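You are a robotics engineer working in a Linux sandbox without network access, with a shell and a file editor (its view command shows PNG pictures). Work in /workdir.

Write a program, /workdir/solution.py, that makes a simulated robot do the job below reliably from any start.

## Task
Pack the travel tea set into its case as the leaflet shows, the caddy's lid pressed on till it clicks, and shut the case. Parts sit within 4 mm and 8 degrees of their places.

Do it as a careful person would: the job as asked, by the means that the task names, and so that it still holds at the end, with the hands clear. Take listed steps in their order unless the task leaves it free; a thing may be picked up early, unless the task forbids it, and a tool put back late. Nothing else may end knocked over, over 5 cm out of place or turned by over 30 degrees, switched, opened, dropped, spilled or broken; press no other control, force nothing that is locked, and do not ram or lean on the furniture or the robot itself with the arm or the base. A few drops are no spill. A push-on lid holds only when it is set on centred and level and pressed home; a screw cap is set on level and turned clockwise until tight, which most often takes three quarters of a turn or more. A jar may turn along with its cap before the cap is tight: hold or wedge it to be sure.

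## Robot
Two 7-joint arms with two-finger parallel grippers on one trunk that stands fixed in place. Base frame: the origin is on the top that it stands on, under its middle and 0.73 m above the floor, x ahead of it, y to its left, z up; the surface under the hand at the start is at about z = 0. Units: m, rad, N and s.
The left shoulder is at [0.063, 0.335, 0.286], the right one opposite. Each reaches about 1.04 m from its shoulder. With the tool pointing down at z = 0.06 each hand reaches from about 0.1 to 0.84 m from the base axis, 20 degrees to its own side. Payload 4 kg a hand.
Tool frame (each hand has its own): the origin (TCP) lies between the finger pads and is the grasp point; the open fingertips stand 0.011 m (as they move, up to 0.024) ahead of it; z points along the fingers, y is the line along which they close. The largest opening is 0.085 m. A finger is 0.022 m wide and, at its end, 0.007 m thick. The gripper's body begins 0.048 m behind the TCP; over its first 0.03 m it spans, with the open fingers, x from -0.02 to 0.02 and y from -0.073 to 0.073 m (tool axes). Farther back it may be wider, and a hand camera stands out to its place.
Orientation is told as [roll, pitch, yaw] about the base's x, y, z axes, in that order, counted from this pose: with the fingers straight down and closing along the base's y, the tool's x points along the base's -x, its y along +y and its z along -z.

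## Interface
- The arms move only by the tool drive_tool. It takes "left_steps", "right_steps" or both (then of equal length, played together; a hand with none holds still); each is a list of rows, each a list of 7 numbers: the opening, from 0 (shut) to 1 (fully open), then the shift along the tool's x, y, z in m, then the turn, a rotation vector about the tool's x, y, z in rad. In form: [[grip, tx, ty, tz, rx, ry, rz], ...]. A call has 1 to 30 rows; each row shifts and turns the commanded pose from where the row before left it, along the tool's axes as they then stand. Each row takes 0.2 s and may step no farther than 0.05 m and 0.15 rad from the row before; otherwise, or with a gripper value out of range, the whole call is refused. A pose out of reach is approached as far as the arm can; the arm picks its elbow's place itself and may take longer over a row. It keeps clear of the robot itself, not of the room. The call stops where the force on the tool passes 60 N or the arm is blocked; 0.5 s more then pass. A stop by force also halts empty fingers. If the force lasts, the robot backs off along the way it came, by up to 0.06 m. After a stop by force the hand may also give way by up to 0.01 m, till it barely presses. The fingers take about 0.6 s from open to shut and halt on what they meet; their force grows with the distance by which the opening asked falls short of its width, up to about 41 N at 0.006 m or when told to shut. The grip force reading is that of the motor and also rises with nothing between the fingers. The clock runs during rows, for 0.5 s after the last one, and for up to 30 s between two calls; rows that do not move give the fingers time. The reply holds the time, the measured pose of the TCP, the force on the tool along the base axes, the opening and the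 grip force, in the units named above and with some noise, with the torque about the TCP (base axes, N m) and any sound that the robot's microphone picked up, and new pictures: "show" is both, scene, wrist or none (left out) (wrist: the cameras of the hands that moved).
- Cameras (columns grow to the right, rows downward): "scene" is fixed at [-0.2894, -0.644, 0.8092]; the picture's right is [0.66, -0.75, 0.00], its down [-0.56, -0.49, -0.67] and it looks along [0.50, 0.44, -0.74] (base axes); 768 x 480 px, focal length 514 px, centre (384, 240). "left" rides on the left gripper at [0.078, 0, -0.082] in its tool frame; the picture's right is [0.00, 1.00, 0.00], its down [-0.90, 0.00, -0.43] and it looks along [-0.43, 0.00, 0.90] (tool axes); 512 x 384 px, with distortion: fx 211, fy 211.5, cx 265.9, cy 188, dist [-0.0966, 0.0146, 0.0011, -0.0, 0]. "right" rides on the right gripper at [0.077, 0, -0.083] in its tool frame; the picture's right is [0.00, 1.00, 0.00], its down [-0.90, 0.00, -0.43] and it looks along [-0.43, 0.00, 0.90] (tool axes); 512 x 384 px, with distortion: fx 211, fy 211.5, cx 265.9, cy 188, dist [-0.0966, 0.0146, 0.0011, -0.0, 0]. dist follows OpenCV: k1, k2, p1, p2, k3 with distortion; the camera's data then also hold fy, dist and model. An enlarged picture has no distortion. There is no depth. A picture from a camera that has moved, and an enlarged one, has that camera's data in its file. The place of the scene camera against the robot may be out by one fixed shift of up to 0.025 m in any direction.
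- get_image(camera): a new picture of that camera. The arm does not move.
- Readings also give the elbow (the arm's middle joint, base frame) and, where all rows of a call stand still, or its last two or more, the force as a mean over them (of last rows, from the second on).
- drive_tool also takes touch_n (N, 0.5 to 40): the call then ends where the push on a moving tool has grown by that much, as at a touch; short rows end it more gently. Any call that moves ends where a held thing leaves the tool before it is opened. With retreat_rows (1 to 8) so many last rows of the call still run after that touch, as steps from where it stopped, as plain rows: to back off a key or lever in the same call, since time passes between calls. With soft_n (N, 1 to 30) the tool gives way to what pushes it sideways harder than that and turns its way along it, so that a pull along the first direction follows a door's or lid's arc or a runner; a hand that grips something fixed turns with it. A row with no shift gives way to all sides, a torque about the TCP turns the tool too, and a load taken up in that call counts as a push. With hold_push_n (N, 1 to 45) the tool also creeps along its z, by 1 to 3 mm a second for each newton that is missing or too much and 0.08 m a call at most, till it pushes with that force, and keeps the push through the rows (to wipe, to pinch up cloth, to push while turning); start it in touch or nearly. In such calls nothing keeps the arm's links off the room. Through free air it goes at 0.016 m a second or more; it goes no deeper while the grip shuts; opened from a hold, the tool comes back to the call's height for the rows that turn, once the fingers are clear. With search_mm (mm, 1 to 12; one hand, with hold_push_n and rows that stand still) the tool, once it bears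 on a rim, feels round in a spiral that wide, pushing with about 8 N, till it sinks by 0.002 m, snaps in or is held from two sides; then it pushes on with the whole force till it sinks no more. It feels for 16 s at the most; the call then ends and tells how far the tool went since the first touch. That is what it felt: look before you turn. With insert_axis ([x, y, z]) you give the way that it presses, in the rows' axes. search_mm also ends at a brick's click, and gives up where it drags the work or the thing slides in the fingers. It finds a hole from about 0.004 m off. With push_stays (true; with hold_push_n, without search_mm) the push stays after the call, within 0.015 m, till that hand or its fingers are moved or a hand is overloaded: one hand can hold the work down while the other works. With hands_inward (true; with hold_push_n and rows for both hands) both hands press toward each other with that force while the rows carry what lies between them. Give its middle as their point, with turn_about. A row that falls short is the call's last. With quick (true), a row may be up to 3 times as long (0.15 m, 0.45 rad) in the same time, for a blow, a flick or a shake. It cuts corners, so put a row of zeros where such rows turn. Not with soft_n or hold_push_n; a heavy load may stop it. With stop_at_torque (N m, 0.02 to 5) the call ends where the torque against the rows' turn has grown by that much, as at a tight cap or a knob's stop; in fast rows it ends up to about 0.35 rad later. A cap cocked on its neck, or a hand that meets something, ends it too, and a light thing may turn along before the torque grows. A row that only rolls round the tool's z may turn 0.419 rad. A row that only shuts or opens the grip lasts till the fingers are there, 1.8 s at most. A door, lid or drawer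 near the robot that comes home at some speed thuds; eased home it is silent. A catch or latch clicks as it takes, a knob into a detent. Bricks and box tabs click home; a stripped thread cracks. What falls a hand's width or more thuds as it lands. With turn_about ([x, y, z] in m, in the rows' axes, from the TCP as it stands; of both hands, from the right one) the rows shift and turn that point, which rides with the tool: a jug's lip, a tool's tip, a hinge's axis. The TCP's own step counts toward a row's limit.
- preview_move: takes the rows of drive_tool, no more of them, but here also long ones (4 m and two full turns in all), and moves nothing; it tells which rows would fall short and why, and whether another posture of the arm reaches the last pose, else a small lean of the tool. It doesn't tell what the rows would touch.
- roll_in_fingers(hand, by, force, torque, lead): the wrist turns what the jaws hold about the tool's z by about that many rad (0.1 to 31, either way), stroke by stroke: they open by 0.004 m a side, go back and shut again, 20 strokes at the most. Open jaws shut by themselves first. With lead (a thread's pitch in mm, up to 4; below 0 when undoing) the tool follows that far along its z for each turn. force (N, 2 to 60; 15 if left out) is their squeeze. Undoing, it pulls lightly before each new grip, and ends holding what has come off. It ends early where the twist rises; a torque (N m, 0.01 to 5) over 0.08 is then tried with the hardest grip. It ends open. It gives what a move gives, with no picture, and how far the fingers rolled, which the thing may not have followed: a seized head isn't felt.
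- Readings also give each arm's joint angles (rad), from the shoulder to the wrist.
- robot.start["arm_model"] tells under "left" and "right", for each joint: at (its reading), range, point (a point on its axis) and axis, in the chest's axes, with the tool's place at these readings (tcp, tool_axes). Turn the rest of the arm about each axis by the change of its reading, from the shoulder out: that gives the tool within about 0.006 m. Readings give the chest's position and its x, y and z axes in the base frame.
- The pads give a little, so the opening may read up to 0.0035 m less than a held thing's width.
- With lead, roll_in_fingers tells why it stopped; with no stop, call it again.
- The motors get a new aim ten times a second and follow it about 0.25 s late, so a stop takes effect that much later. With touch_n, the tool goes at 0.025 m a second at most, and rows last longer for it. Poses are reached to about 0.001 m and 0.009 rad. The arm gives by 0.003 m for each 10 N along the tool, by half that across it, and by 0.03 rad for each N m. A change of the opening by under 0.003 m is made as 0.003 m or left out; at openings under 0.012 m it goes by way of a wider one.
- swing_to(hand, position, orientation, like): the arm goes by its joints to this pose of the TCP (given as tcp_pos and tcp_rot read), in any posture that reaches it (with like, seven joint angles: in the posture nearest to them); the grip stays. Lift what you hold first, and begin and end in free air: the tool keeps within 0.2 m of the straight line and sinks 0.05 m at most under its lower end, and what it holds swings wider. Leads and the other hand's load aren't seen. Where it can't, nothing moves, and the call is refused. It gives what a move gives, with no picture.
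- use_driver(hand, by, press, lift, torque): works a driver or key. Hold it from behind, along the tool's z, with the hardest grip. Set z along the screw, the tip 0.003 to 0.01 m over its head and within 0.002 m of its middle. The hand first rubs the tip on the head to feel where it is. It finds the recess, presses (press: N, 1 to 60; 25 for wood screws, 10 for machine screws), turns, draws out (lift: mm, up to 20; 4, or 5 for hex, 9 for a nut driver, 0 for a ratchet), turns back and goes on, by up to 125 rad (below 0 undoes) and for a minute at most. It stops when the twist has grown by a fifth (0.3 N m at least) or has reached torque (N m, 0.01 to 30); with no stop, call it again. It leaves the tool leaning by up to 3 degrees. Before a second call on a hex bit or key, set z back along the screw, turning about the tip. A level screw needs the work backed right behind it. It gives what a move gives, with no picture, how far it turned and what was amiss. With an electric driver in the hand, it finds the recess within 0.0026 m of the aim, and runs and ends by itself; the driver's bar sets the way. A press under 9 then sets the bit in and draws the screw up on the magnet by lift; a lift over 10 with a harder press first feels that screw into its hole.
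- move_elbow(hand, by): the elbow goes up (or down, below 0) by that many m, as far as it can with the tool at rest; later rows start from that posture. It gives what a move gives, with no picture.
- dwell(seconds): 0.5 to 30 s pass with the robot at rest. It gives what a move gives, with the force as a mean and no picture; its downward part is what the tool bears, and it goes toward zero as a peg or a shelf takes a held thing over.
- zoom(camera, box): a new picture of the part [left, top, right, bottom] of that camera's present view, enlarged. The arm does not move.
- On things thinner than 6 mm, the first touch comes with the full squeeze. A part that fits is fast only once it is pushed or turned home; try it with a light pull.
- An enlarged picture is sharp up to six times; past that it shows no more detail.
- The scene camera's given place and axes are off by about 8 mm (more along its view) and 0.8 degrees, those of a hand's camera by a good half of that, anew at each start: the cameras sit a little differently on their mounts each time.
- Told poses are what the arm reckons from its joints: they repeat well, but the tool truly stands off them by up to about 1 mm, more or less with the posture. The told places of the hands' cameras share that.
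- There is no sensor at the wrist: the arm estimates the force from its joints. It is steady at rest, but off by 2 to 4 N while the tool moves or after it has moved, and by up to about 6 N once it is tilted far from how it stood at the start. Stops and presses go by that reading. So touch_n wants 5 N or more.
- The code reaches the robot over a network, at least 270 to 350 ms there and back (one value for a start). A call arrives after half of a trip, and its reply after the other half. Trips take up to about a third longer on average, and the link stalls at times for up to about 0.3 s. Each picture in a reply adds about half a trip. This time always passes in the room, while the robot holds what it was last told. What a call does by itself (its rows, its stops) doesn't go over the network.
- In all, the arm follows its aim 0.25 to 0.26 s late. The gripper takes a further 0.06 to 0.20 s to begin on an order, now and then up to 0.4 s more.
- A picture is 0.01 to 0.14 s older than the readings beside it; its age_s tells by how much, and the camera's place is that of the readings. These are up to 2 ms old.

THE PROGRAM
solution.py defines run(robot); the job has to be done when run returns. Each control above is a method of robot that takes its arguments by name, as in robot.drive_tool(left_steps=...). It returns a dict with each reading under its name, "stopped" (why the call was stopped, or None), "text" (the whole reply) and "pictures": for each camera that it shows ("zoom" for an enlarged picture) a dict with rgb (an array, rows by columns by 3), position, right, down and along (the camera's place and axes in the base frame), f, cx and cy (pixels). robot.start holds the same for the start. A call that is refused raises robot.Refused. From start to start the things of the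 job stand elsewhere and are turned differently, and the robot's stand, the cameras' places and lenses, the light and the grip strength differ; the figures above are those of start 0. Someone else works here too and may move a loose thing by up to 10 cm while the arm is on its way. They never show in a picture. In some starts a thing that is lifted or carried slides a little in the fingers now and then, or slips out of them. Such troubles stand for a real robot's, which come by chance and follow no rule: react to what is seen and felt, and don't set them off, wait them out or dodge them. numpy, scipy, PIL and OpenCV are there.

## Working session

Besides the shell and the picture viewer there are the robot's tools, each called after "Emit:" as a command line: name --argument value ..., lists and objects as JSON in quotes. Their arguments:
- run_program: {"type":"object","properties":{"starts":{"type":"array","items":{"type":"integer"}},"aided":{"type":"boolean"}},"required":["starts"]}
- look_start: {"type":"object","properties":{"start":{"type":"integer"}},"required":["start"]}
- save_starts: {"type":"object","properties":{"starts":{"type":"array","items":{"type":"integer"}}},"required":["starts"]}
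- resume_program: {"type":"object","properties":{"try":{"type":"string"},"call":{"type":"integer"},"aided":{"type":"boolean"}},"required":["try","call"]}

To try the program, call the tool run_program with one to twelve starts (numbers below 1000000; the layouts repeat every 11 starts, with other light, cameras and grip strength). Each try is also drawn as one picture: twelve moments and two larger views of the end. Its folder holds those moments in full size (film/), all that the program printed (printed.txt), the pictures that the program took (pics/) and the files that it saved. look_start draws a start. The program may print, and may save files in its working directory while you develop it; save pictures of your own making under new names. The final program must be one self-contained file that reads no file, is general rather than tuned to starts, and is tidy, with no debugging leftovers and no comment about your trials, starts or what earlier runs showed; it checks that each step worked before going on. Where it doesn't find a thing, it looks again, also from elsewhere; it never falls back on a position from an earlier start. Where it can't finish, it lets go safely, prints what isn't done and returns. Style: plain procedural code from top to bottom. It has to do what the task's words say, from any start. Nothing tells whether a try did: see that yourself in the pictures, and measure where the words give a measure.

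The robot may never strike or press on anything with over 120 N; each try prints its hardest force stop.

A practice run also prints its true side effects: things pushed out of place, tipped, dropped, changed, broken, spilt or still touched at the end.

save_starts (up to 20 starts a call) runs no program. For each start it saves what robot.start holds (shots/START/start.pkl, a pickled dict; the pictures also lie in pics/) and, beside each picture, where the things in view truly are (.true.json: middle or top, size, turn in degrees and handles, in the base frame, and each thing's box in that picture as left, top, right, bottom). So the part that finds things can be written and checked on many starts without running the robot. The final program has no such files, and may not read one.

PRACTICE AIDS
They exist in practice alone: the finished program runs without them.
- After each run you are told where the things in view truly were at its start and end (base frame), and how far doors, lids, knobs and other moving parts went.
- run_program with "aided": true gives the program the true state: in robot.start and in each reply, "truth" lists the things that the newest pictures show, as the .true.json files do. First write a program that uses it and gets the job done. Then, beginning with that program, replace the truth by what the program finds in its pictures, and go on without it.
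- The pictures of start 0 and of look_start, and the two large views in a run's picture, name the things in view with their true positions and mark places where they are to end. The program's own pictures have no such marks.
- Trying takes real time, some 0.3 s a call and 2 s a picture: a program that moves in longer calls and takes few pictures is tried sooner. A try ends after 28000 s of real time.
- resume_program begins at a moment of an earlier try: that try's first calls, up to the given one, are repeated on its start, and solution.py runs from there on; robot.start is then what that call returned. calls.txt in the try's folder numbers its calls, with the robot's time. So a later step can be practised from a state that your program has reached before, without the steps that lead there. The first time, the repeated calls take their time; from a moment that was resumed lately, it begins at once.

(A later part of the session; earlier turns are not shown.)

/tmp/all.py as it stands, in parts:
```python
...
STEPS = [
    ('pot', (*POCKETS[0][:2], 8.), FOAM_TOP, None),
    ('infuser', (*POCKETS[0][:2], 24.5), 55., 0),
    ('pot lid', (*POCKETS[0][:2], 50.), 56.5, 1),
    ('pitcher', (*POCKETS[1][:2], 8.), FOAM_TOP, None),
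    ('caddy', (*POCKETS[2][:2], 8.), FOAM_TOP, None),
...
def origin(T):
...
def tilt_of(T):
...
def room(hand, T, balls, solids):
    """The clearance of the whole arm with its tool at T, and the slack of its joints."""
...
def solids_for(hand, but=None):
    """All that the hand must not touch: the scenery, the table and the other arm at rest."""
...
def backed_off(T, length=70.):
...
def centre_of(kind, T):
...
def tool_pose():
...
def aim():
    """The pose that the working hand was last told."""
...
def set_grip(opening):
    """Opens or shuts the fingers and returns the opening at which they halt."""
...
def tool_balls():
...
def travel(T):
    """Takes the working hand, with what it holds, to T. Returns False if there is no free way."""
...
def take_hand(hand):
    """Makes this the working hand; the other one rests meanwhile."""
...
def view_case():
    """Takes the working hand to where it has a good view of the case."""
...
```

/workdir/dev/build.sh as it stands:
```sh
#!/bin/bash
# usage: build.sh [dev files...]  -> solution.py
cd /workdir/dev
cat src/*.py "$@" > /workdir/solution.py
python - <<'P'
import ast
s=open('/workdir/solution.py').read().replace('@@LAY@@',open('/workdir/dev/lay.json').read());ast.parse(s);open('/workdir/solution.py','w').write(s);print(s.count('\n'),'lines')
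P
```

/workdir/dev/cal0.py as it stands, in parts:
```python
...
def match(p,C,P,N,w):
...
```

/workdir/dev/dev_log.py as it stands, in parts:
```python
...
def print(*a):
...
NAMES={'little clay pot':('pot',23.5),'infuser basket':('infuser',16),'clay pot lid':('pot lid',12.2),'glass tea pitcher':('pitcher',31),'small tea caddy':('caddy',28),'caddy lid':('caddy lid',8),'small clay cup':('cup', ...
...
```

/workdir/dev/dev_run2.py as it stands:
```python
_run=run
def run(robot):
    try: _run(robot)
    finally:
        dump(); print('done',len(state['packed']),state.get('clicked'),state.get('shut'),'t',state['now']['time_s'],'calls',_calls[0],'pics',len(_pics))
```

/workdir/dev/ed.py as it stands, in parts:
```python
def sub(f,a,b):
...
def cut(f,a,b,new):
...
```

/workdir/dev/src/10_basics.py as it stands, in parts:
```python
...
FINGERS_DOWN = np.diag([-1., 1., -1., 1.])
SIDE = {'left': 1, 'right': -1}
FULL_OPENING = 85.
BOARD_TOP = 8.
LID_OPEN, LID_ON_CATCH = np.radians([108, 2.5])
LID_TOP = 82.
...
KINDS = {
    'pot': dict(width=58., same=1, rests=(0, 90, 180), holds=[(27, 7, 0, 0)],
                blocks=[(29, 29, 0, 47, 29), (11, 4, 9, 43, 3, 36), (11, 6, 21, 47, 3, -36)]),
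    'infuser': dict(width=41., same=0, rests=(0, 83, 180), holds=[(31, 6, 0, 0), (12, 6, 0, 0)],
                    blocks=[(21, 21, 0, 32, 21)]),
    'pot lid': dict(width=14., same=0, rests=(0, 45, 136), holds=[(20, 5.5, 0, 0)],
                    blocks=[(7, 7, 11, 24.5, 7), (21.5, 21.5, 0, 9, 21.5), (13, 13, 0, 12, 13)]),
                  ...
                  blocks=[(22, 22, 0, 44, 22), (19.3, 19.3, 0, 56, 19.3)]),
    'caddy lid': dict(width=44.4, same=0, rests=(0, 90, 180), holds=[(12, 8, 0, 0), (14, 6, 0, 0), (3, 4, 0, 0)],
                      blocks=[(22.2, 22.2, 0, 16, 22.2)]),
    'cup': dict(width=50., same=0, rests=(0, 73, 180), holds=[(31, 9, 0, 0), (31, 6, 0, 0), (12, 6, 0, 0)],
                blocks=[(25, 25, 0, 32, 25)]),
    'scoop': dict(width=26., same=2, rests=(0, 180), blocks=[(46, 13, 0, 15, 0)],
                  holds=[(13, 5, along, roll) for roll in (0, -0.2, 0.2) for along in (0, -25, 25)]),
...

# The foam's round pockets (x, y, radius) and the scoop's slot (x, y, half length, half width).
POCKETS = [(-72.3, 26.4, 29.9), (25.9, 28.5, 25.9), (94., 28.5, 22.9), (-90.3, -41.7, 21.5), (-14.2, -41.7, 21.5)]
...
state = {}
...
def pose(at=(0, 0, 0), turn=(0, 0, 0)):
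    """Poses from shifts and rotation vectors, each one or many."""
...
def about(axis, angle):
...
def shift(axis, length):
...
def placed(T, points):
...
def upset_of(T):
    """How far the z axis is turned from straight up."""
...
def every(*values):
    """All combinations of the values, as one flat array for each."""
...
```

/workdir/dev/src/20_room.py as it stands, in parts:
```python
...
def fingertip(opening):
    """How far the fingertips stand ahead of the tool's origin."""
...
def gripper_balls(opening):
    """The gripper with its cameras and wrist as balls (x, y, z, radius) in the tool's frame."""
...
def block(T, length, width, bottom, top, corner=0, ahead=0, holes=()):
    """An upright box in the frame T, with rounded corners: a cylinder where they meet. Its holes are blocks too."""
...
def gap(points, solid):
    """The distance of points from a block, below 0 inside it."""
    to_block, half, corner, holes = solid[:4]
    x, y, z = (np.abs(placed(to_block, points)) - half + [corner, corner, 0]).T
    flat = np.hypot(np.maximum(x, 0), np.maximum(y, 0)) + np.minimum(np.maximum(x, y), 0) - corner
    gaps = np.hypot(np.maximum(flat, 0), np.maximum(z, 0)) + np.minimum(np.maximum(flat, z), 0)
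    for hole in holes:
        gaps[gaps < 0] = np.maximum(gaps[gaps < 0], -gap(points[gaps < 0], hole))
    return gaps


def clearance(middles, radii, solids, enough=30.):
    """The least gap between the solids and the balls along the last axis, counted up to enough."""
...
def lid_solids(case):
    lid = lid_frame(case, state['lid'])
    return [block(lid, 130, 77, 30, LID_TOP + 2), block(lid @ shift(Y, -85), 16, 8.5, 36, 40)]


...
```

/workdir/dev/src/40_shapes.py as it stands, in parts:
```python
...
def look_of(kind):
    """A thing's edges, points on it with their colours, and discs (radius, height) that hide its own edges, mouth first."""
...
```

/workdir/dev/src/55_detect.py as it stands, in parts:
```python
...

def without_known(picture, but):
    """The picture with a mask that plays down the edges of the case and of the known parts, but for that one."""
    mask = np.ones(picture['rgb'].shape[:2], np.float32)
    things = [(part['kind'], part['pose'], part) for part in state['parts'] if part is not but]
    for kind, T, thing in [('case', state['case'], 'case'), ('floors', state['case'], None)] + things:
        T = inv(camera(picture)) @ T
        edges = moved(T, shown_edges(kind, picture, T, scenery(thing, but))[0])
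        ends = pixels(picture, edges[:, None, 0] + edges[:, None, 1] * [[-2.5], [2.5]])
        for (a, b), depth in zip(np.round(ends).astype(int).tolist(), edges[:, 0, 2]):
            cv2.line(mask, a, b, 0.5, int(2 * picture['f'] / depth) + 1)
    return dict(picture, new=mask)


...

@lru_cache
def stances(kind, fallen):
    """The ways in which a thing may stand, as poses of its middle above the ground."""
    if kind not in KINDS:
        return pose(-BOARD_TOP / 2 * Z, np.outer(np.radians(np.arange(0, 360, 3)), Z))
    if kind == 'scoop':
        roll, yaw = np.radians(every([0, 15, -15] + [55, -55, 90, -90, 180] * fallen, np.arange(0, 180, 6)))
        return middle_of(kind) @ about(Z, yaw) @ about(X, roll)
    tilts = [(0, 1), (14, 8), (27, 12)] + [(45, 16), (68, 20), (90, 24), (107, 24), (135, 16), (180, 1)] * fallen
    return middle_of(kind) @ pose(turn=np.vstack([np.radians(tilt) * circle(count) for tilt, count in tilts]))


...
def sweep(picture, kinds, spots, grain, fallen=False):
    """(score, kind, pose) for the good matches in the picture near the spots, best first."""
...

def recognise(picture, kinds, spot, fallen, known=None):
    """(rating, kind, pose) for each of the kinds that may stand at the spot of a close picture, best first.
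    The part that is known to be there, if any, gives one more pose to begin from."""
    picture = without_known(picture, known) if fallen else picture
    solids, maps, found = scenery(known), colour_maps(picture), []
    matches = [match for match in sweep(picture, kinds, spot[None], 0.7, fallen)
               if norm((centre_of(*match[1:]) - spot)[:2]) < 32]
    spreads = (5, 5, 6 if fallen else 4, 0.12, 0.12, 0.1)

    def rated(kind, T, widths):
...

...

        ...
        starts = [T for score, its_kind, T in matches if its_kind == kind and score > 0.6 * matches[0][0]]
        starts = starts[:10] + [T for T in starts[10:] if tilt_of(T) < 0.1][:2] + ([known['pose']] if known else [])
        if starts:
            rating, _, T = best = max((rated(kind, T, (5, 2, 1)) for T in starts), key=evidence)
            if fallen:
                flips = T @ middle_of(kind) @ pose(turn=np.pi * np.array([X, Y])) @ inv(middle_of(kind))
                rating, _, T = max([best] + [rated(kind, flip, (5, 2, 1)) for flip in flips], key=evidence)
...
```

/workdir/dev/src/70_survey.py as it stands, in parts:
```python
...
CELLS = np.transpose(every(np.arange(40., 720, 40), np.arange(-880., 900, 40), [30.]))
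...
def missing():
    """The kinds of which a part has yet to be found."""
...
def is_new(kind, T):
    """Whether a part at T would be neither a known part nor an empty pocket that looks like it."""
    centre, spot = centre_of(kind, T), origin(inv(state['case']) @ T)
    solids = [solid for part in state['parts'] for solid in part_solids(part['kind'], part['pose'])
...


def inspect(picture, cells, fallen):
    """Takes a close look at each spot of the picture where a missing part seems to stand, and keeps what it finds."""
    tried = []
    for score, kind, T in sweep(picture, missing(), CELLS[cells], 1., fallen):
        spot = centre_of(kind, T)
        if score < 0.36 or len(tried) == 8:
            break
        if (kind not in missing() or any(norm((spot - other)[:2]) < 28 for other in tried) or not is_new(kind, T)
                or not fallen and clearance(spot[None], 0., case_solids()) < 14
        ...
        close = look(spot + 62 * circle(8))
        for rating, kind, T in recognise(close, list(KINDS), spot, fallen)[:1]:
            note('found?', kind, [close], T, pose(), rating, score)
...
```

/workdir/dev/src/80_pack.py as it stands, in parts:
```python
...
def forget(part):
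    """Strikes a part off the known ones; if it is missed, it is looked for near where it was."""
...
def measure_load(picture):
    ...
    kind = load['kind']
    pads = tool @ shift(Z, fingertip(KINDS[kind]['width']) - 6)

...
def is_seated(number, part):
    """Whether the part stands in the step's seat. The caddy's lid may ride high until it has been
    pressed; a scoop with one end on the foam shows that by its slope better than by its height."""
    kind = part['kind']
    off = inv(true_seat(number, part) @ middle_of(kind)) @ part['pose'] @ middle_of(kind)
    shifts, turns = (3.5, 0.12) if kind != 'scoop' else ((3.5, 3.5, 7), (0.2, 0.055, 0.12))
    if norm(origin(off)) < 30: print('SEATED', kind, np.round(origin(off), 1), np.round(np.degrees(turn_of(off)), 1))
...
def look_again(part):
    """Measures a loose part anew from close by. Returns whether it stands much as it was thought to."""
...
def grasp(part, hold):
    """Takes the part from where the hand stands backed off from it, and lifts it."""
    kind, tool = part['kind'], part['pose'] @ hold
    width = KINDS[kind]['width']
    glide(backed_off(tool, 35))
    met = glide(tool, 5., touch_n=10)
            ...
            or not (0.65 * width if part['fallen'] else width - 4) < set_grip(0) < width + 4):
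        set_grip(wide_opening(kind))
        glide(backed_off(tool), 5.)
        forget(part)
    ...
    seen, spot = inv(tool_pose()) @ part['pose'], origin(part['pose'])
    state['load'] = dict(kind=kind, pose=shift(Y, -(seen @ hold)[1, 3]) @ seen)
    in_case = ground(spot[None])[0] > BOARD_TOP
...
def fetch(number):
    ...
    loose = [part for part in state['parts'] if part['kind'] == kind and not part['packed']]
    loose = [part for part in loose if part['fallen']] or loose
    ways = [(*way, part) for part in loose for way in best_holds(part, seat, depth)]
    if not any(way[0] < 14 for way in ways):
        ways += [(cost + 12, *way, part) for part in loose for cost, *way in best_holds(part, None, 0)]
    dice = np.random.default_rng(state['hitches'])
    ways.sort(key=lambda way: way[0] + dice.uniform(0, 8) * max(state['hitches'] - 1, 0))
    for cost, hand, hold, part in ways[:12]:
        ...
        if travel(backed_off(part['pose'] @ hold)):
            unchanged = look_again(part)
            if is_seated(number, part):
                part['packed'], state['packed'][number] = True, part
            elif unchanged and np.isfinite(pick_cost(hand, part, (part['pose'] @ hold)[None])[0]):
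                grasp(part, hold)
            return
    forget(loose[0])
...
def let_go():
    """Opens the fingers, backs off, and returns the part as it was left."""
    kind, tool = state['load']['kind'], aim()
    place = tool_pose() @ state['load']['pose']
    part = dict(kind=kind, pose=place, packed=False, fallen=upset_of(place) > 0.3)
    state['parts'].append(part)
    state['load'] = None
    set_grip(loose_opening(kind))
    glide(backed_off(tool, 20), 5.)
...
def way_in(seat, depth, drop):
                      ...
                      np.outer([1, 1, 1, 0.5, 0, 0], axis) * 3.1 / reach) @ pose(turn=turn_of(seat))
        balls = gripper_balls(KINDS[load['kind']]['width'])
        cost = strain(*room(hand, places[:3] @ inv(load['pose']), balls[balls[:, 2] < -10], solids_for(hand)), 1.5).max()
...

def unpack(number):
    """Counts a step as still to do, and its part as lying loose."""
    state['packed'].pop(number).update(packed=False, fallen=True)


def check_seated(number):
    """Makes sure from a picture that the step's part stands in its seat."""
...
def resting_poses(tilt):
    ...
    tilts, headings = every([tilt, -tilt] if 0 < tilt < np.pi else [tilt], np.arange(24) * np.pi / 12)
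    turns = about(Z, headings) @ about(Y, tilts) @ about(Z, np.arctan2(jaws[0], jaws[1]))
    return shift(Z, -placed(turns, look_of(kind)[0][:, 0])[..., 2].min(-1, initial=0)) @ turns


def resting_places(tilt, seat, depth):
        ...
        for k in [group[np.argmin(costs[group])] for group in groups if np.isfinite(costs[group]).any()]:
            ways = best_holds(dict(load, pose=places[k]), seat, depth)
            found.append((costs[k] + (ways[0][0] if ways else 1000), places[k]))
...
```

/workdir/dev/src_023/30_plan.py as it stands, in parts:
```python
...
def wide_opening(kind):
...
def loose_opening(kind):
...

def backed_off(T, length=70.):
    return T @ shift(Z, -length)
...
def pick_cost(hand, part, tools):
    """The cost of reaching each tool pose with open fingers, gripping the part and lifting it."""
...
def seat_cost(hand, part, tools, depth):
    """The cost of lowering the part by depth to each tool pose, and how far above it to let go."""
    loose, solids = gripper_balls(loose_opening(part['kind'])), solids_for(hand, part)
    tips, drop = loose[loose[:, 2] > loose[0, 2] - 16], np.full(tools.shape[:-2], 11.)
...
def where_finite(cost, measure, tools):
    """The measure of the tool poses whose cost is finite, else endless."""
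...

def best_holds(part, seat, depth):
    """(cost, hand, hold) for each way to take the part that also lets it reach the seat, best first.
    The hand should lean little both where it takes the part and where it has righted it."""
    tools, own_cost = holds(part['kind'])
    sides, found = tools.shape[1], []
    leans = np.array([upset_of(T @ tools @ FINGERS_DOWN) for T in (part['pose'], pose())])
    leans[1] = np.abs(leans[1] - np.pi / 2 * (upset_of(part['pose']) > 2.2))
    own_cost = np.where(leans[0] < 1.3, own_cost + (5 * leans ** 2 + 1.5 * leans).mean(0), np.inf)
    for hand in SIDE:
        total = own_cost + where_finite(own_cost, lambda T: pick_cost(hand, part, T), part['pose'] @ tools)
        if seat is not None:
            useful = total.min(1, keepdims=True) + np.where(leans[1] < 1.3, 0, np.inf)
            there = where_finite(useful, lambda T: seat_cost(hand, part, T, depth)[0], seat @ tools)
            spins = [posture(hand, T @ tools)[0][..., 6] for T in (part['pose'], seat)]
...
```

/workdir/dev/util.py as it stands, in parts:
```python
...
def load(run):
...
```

```bash
cd /workdir/dev; python - <<'E'
from ed import *
sub('10_basics.py',"same=1, rests=(0, 90, 180), holds=[(27, 7, 0, 0)]","same=1, rests=(0, 25, 50, 75, 180), holds=[(27, 7, 0, 0)]")
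sub('10_basics.py',"rests=(0, 83, 180)","rests=(0, 25, 83, 105, 180)")
sub('10_basics.py',"rests=(0, 73, 180)","rests=(0, 25, 73, 105, 180)")
sub('10_basics.py',"width=44.4, same=0, rests=(0, 90, 180)","width=44.4, same=0, rests=(0, 30, 55, 95, 180)")
sub('10_basics.py',"rests=(0, 45, 136)","rests=(0, 30, 50, 136)")
sub('10_basics.py',"same=2, rests=(0, 180)","same=2, rests=(0,)")
sub('10_basics.py','''# The foam's round pockets''','''# The pot's lid is taken by its edge when its knob is underneath.
EDGE_GRIP = dict(KINDS['pot lid'], width=43., holds=[(8, 5, 0, 0)], blocks=[(21.5, 21.5, 0, 24.5, 21.5)])

# The foam's round pockets''')
cut('30_plan.py','@lru_cache\ndef holds(','def backed_off','''def by_edge(part):
    return part.get('by edge', part['kind'] == 'pot lid' and upset_of(part['pose']) > 1.6)


def width_of(part):
    return (EDGE_GRIP if by_edge(part) else KINDS[part['kind']])['width']


def lean_cost(tools):
    lean = upset_of(tools @ FINGERS_DOWN)
    return np.where(lean < 1.3, 2.5 * lean ** 2 + 0.75 * lean, np.inf)


def resting(kind, turns):
    """The poses at which a part that is turned so touches the level z = 0."""
    return shift(Z, -placed(turns, look_of(kind)[0][::3, 0])[..., 2].min(-1, initial=0)) @ turns


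@lru_cache
def holds(kind, edge_grip):
    """Tool poses in a part's frame, one column for each side of the part; the cost of each; and the cost
    of setting the part down with it, as nearly upright as the table allows."""
    shape = EDGE_GRIP if edge_grip else KINDS[kind]
    sides = np.radians([0, 180] if kind == 'scoop' else np.arange(0, 360, 15))
    rank, lean, side = every(range(len(shape['holds'])), np.radians(np.arange(-176, 177, 8)), sides)
    height, bite, along, roll = np.array(shape['holds'], float)[rank].T
    touch = np.c_[-5 * np.clip(1.15 * np.sin(2 * lean), -1, 1), 0 * lean, fingertip(shape['width']) - bite]
    tools = (pose(np.c_[along, 0 * along, height]) @ about(X, roll) @ about(Z, side) @ about(Y, lean)
             @ FINGERS_DOWN @ pose(-touch))
    cost = 0.1 * np.abs(along) + 20 * np.abs(roll) + 1.2 * (rank > 0) + 3 * np.abs(np.sin(side)) * (shape['same'] == 1)
    cost[(height < shape['holds'][0][0] / 2) & (np.abs(lean) < 1.2)] = np.inf
    own = [block(pose(), *sizes) for sizes in shape['blocks']]
    for opening, solids in ((shape['width'] + WIDE, own), (shape['width'], own[1:])):
        balls = gripper_balls(opening)
        cost[clearance(placed(tools, balls[:, :3]), balls[:, 3], solids) < 1.5] = np.inf
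    balls, set_down_cost = gripper_balls(shape['width'] + LOOSE), np.inf
    for tilt, sign in product(np.radians(shape['rests']), (1, -1)):
        there = resting(kind, about(Y, sign * tilt) @ about(Z, -side)) @ tools
        free = (placed(there, balls[:, :3])[..., 2] - balls[:, 3] > np.where(balls[:, 3] > 10, 8, 0)).all(-1)
        set_down_cost = np.minimum(set_down_cost, np.where(free, 10 * tilt + lean_cost(there), np.inf))
    return tools.reshape(-1, len(sides), 4, 4), cost.reshape(-1, len(sides)), set_down_cost.reshape(-1, len(sides))


''')
sub('10_basics.py',"FULL_OPENING = 85.\n","FULL_OPENING, WIDE, LOOSE = 85., 16., 8.\n")
sub('30_plan.py','''    kind = part['kind']
    wide, shut = gripper_balls(wide_opening(kind)), gripper_balls(KINDS[kind]['width'])
''','''    wide, shut = gripper_balls(width_of(part) + WIDE), gripper_balls(width_of(part))
''')
sub('30_plan.py',"gripper_balls(loose_opening(part['kind']))","gripper_balls(width_of(part) + LOOSE)")
cut('30_plan.py','def best_holds(','            there = where_finite','''def best_holds(part, seat, depth):
    """(cost, hand, hold) for each way to take the part that also lets it reach the seat, or with no
    seat lets it be set down well, best first."""
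    tools, own_cost, set_down_cost = holds(part['kind'], by_edge(part))
    sides, found = tools.shape[1], []
    own_cost = own_cost + lean_cost(part['pose'] @ tools) + (set_down_cost if seat is None else lean_cost(tools))
    for hand in SIDE:
        total = own_cost + where_finite(own_cost, lambda T: pick_cost(hand, part, T), part['pose'] @ tools)
        if seat is not None:
            useful = np.broadcast_to(total.min(1, keepdims=True), total.shape)
''')
sub('80_pack.py',"fingertip(KINDS[kind]['width']) - 6","fingertip(width_of(load)) - 6")
sub('80_pack.py','''    kind, tool = part['kind'], part['pose'] @ hold
    width = KINDS[kind]['width']
''','''    kind, tool, width = part['kind'], part['pose'] @ hold, width_of(part)
''')
sub('80_pack.py',"        set_grip(wide_opening(kind))\n        glide","        set_grip(width + WIDE)\n        glide")
sub('80_pack.py',"        set_grip(wide_opening(kind))\n        print","        set_grip(width_of(part) + WIDE)\n        print")
sub('80_pack.py',"state['load'] = dict(kind=kind, pose=shift(Y, -(seen @ hold)[1, 3]) @ seen)","state['load'] = {'kind': kind, 'pose': shift(Y, -(seen @ hold)[1, 3]) @ seen, 'by edge': by_edge(part)}")
sub('80_pack.py','''    kind, tool = state['load']['kind'], aim()
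    place = tool_pose() @ state['load']['pose']
    part = dict(kind=kind, pose=place, packed=False, fallen=upset_of(place) > 0.3)
''','''    load, tool = state['load'], aim()
    place = tool_pose() @ load['pose']
    part = dict(kind=load['kind'], pose=place, packed=False, fallen=upset_of(place) > 0.3)
''')
sub('80_pack.py',"set_grip(loose_opening(kind))","set_grip(width_of(load) + LOOSE)")
sub('80_pack.py',"gripper_balls(KINDS[load['kind']]['width'])","gripper_balls(width_of(load))")
sub('80_pack.py','''    turns = about(Z, headings) @ about(Y, tilts) @ about(Z, np.arctan2(jaws[0], jaws[1]))
    return shift(Z, -placed(turns, look_of(kind)[0][:, 0])[..., 2].min(-1, initial=0)) @ turns
''','''    return resting(kind, about(Z, headings) @ about(Y, tilts) @ about(Z, np.arctan2(jaws[0], jaws[1])))
''')
sub('80_pack.py',"best_holds(dict(load, pose=places[k]), seat, depth)","best_holds(dict(kind=load['kind'], pose=places[k]), seat, depth)")
sub('55_detect.py',"[55, -55, 90, -90, 180] * fallen","[55, -55, 90, -90] * fallen")
sub('55_detect.py',"            if fallen:\n                flips","            if fallen and kind != 'scoop':\n                flips")
sub('20_room.py','''        gaps[gaps < 0] = np.maximum(gaps[gaps < 0], -gap(points[gaps < 0], hole))
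''','''        near = gaps < 8
        gaps[near] = np.maximum(gaps[near], -gap(points[near], hole))
''')
sub('20_room.py','''    return [block(lid, 130, 77, 30, LID_TOP + 2), block(''','''    return [block(lid, 130, 77, 30, LID_TOP + 2, holes=[block(lid, 123, 70, -30, LID_TOP - 8)]), block(''')
E
sed -n '/^def best_holds/,/^def tab_pinch/p' src/30_plan.py; cat tplan.py
```

```text
def best_holds(part, seat, depth):
    """(cost, hand, hold) for each way to take the part that also lets it reach the seat, or with no
    seat lets it be set down well, best first."""
    tools, own_cost, set_down_cost = holds(part['kind'], by_edge(part))
    sides, found = tools.shape[1], []
    own_cost = own_cost + lean_cost(part['pose'] @ tools) + (set_down_cost if seat is None else lean_cost(tools))
    for hand in SIDE:
        total = own_cost + where_finite(own_cost, lambda T: pick_cost(hand, part, T), part['pose'] @ tools)
        if seat is not None:
            useful = np.broadcast_to(total.min(1, keepdims=True), total.shape)
            there = where_finite(useful, lambda T: seat_cost(hand, part, T, depth)[0], seat @ tools)
            spins = [posture(hand, T @ tools)[0][..., 6] for T in (part['pose'], seat)]
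            total = total + np.min([np.roll(there, k, 1) + 0.2 * np.abs(np.roll(spins[1], k, 1) - spins[0])
                                    for k in range(0, sides, sides // len(same_turns(part['kind'])))], axis=0)
        total += 0.7 * (hand != state['hand'])
        found += [(total[index], hand, tools[index]) for index in zip(*np.nonzero(np.isfinite(total)))]
    return sorted(found, key=lambda way: way[0])


def tab_pinch(case, angle, lean, skew, camera_side):
import json,time,sys
exec(''.join(open(f'src/{n}.py').read() for n in('10_basics','20_room','30_plan')))
NAMES={'little clay pot':('pot',23.5),'infuser basket':('infuser',16),'clay pot lid':('pot lid',12.2),'glass tea pitcher':('pitcher',31),'small tea caddy':('caddy',28),'caddy lid':('caddy lid',8),'small clay cup':('cup',16),'bamboo tea scoop':('scoop',7.5)}
def load_truth(tr):
    boards=[pose(np.array(t['centre'])*1e3,Z*np.radians(t.get('yaw',0))) for t in tr if 'board' in t['name']]
    bs=[t for t in tr if 'board' in t['name']]
    state.update(parts=[],load=None,hand=None,lid=LID_OPEN,aim={h:rest_pose(h) for h in SIDE})
    for t in tr:
        c=np.array(t['centre'])*1e3;yaw=np.radians(t.get('yaw',0))
        if t['name']=='travel tea case': state['case']=pose(c*[1,1,0],Z*yaw)
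        elif 'leaflet' in t['name']: state['leaflet']=pose(c*[1,1,0],Z*yaw)@shift(Y,-96.5)
        elif t['name'] in NAMES:
            k,h=NAMES[t['name']];i=np.argmin([norm(origin(b)-c) for b in boards]);b=boards[i]
            l=origin(inv(b)@pose(c));a=np.argmax(np.abs(l[:2])-np.array(bs[i]['size'][:2])*500);out=b[:3,a]*np.sign(l[a])
            state['parts'].append(dict(kind=k,pose=pose(c,np.cross(Z,out)*np.radians(t.get('tilt',0)))@about(Z,yaw)@shift(Z,-h),packed=False))
def dry(routes=True):
    for n,(kind,at,rim,host) in enumerate(STEPS):
        seat=state['case']@pose(at);depth=rim-at[2];t0=time.time()
        ways=[(w[0],w[1],w[2],p) for p in state['parts'] if p['kind']==kind and not p['packed'] for w in best_holds(p,seat,depth)[:1]]
        if not ways:
            p=[p for p in state['parts'] if p['kind']==kind and not p['packed']][0]
            w=best_holds(p,None,0)
            print('  ',kind,'NO DIRECT; pick only',[(round(a[0],1),a[1],round(np.degrees(tilt_of(a[2])))) for a in w[:1]])
        else:
            c,h,G,p=min(ways,key=lambda w:w[0]);state['hand']=h
            T=p['pose']@G;tools=seat@same_turns(kind)@G;sc,drop=seat_cost(h,p,tools,depth)
            sc=sc+0.2*np.abs(posture(h,tools)[0][:,6]-posture(h,T)[0][6]);i=np.argmin(sc);txt=''
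            if routes:
                r1=route(h,state['aim'][h],backed_off(T),gripper_balls(wide_opening(kind)),solids_for(h))
                balls=np.vstack([gripper_balls(KINDS[kind]['width']),part_balls(kind,inv(G))])
                r2=route(h,lifted(T),shift(Z,depth+16)@tools[i],balls,solids_for(h,p))
                txt='r1 %s r2 %s'%('NONE' if r1 is None else len(r1),'NONE' if r2 is None else '%d top %d gap %.0f'%(len(r2),(r2@inv(G))[:,2,3].max(),room(h,r2,balls,solids_for(h,p))[0].min()))
            if c>12 or tilt_of(G)>0.6 or 'NONE' in txt or VERB: print('  ',kind,h,'%.1f'%c,'lean %d'%np.degrees(tilt_of(G)),'drop',drop[i],txt,'%.1fs'%(time.time()-t0))
            state['aim']={k:rest_pose(k) for k in SIDE};state['aim'][h]=backed_off(tools[i])
        p['pose']=seat;p['packed']=True
    state['aim']={k:rest_pose(k) for k in SIDE}
    print('   lid',[(round(c),h,round(np.degrees(l)),round(np.degrees(np.arcsin(T[0][:3,2]@state['case'][:3,0]))),[int(np.degrees(np.arctan2((inv(state['case'])@t)[1,2],-t[2,2]))) for t in T[::5]]) for c,h,T,l in lid_swings()[:2]])
if __name__=='__main__':
    L=json.load(open('layouts.json'));VERB=len(sys.argv)>1
    for k in (sys.argv[1:] or L):
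        print(k);load_truth(L[k]['things']);dry()
```

```bash
cd /workdir/dev; python - <<'E'
from ed import *
sub('55_detect.py','''        starts = starts[:10] + [T for T in starts[10:] if tilt_of(T) < 0.1][:2] + ([known['pose']] if known else [])
''','''        starts = starts[:10] + [T for T in starts[10:] if tilt_of(T) < 0.1][:2] + ([known['pose']] if known else [])
        starts += [T for T in seats_for(kind) if fallen and norm((origin(T) - spot)[:2]) < 32]
''')
sub('55_detect.py','''def recognise(picture''','''def seats_for(kind):
    """The places in the case that are ready for a part of this kind."""
    return [state['case'] @ pose(spot) for number, (its_kind, spot, _, host) in enumerate(STEPS)
            if its_kind == kind and number not in state['packed'] and (host is None or host in state['packed'])]


def recognise(picture''')
cut('70_survey.py','def inspect(','        spot = centre_of','''def inspect(picture, cells, fallen):
    """Takes a close look at each spot of the picture where a missing part seems to stand, and keeps what it finds.
    One that has fallen may also have gone into its seat."""
    matches, tried = sweep(without_known(picture) if fallen else picture, missing(), CELLS[cells], 1., fallen), []
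    seats = [(1, kind, T) for kind in missing() for T in seats_for(kind)
             if fallen and norm((CELLS[cells] - origin(T))[:, :2], axis=1).min() < 40]
    for score, kind, T in [match for match in matches if match[0] > 0.55] + seats + matches:
''')
sub('70_survey.py',"recognise(close, list(KINDS), spot, fallen)","recognise(close, missing() if fallen else list(KINDS), spot, fallen)")
sub('55_detect.py',"def without_known(picture, but):","def without_known(picture, but=None):")
sub('80_pack.py','''    loose = [part for part in loose if part['fallen']] or loose
''','''    loose = [part for part in loose if part['fallen']] or loose
    if is_seated(number, loose[0]):
        loose[0]['packed'], state['packed'][number] = True, loose[0]
        view_case()
        return check_seated(number)
''')
sub('80_pack.py','''            unchanged = look_again(part)
            if is_seated(number, part):
                part['packed'], state['packed'][number] = True, part
            elif unchanged and np.isfinite(pick_cost(hand, part, (part['pose'] @ hold)[None])[0]):
                grasp(part, hold)
''','''            if (look_again(part) and not is_seated(number, part)
                    and np.isfinite(pick_cost(hand, part, (part['pose'] @ hold)[None])[0])):
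                grasp(part, hold)
''')
sub('80_pack.py','''        unpack(number)
        raise RuntimeError(f'the {kind} does not seem''','''        unpack(number)
        if not seen:
            forget(part)
        raise RuntimeError(f'the {kind} does not seem''')
E
sed -i "s/'30_plan'))/'30_plan','40_shapes'))/; s/wide_opening(kind)/KINDS[kind]['width']+WIDE/" tplan.py
sed -i "s/wide_opening(kind)/width_of(part)+WIDE/" dev_fall.py
export OMP_NUM_THREADS=1; (time python tplan.py) 2>&1 | cut -c1-150 > /tmp/tp.txt &
python - <<'E'
from lib import *
for k in KINDS:
  for e in ([0,1] if k=='pot lid' else [0]):
    tools,c,sd=holds(k,e);lean=np.degrees(np.radians(np.arange(-176,177,8)))
    ok=np.isfinite(c[:45,0]);print(k,e,' '.join('%d:%.0f'%(l,s) for l,s,o in zip(lean,sd[:45,0],ok) if o and l%32==0 or o and abs(l)==176))
E
wait; cat /tmp/tp.txt
```

```text
pot 0 -176:31 -160:32 -128:16 -64:6 -32:1 0:0 32:1 64:4 128:16 160:32 176:31
infuser 0 -176:inf -160:inf -128:17 -64:6 -32:1 0:0 32:1 64:4 128:17 160:21 176:inf
pot lid 0 0:0
pot lid 1 -176:25 -160:24 -128:24 -64:7 -32:1 0:0 32:1 64:4 128:24 160:24 176:25
pitcher 0 -176:31 -160:32 -128:17 -64:17 -32:1 0:0 32:1 64:4 128:17 160:20 176:31
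caddy 0 -128:17 -64:17 -32:1 0:0 32:1 64:4 128:17
caddy lid 0 -176:inf -160:inf -128:18 -64:7 -32:1 0:0 32:1 64:4 128:18 160:21 176:inf
cup 0 -176:inf -160:inf -128:19 -64:6 -32:1 0:0 32:1 64:4 128:16 160:21 176:inf
scoop 0 -176:inf -160:inf -128:inf -64:inf -32:1 0:0 32:1 64:4 128:inf 160:inf 176:inf
0
   pitcher left 14.2 lean 15 drop 0.0 r1 352 r2 69 top 70 gap 5 0.4s
   caddy right 6.3 lean 39 drop 0.0 r1 85 r2 90 top 70 gap 15 0.4s
   scoop right 10.2 lean 39 drop 1.0 r1 141 r2 142 top 97 gap 6 0.2s
   lid [(57, 'left', 8, 10, [-14, 9, -9, -14, 0]), (57, 'left', 8, 10, [-14, 9, -9, -14, 0])]
1
   pitcher NO DIRECT; pick only [(np.float64(5.1), 'right', 40)]
   cup right 6.5 lean 39 drop 0.0 r1 133 r2 112 top 56 gap 8 0.5s
   cup right 8.4 lean 48 drop 0.0 r1 128 r2 155 top 217 gap 15 0.3s
   lid [(18, 'right', 3, 0, [-5, 19, 29, 45, 55]), (20, 'left', 3, 0, [0, 24, 0, -5, 0])]
2
   cup right 4.5 lean 39 drop 0.0 r1 139 r2 140 top 162 gap 9 0.3s
   scoop right 9.0 lean 39 drop 1.0 r1 157 r2 149 top 181 gap 12 0.2s
   lid [(17, 'right', 3, 0, [-35, -10, 15, 35, 55]), (18, 'right', 3, 0, [-59, -35, -20, -5, 5])]
3
   scoop right 8.8 lean 39 drop 1.0 r1 140 r2 136 top 69 gap 13 0.2s
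   lid [(25, 'left', 3, 0, [5, 19, -15, -24, 0]), (26, 'left', 3, 5, [0, 24, 5, -5, 0])]
4
   lid [(23, 'left', 3, 0, [10, 25, 15, -5, 0]), (27, 'left', 3, 5, [0, 25, 5, 0, 5])]
5
   lid [(17, 'right', 3, 0, [-24, 0, 19, 39, 54]), (19, 'right', 3, 0, [-45, -19, -9, -4, 0])]
6
   pitcher right 11.9 lean 39 drop 0.0 r1 99 r2 222 top 210 gap 15 0.3s
   cup right 5.2 lean 39 drop 0.0 r1 140 r2 140 top 217 gap 12 0.3s
   lid [(17, 'right', 3, 0, [-30, -5, 20, 40, 55]), (20, 'right', 3, 0, [-45, -20, -10, -5, 0])]
7
   lid [(17, 'right', 3, 0, [-34, -9, 14, 34, 55]), (18, 'right', 3, 0, [-59, -34, -19, -4, 4])]
8
   lid [(54, 'right', 8, 5, [-29, -5, -24, -19, 0]), (57, 'right', 8, 10, [-29, -5, -19, -15, 0])]
9
   lid [(19, 'left', 3, 0, [-5, 20, 15, 25, 35]), (19, 'left', 3, 0, [-5, 20, 15, 25, 35])]
10
   lid [(24, 'left', 3, 0, [5, 20, -15, -25, 0]), (26, 'left', 3, 5, [0, 25, 0, -5, 0])]

real	0m56.044s
user	0m55.585s
sys	0m0.384s
```

```bash
cd /workdir/dev; cat > dev_flip.py <<'E'
# ---- dev: tips parts out of the hand, so that they land lying or upside down
FLIP=@@FLIP@@; _flipped=set(); _fetch=fetch
def fetch(n):
    if n>max(FLIP): state['shut']=True; return
    if n not in FLIP or n in _flipped: return _fetch(n)
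    r=np.random.default_rng(int(abs(state['case'][0,3])*1000)+n); kind=STEPS[n][0]
    ways=[(w[0]+20*abs(tilt_of(w[2])-0.8),*w[1:],p) for p in state['parts'] if p['kind']==kind and not p['packed'] for w in best_holds(p,None,0)]
    _,hand,hold,part=min(ways,key=lambda w:w[0]);take_hand(hand);set_grip(width_of(part)+WIDE)
    if not (travel(backed_off(part['pose']@hold)) and look_again(part)): return
    grasp(part,hold);_flipped.add(n)
    home=origin(aim());want=np.radians(r.choice([95,130,130]))
    for i in range(4000):
        s=home+(origin(state['case'])-home)*r.uniform(0,0.7)+r.normal(0,40,3);s[2]=r.uniform(70,130)+i/60
        T=pose(s)@about(Z,r.uniform(0,7))@about(Y,r.uniform(-1.45,1.45))@about(X,r.uniform(-.4,.4))@FINGERS_DOWN
        if abs(upset_of(T@state['load']['pose'])-want)>0.12+i/6000: continue
        g,sl=room(hand,T,tool_balls(),solids_for(hand))
        if g>10 and sl>.2 and travel(T): break
    state['load']=None;set_grip(85);state['missed']=(origin(aim()),True)
    print('HITCH-DROP',kind,origin(aim()).round())
_inspect=inspect
def inspect(picture,cells,fallen):
    n=len(state['parts']);_inspect(picture,cells,fallen)
    if fallen:
        for p in state['parts'][n:]:
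            c=centre_of(p['kind'],p['pose']);ts=[t for t in picture['truth'] or [] if NAMES.get(t['name'],'x')[0]==p['kind']]
            t=min(ts,key=lambda t:norm(np.array(t['centre'])*1e3-c)) if ts else None
            print('HITCH-FOUND',p['kind'],origin(inv(state['case'])@pose(c)).round(),'upset %d'%np.degrees(upset_of(p['pose'])),'truth',t and (round(norm(c-np.array(t['centre'])*1e3)),t.get('tilt')))
E
sed 's/@@FLIP@@/(0,1,2)/' dev_flip.py > /tmp/flip.py; ./build.sh dev_log.py /tmp/flip.py dev_run2.py
```

```text
2200 lines
```

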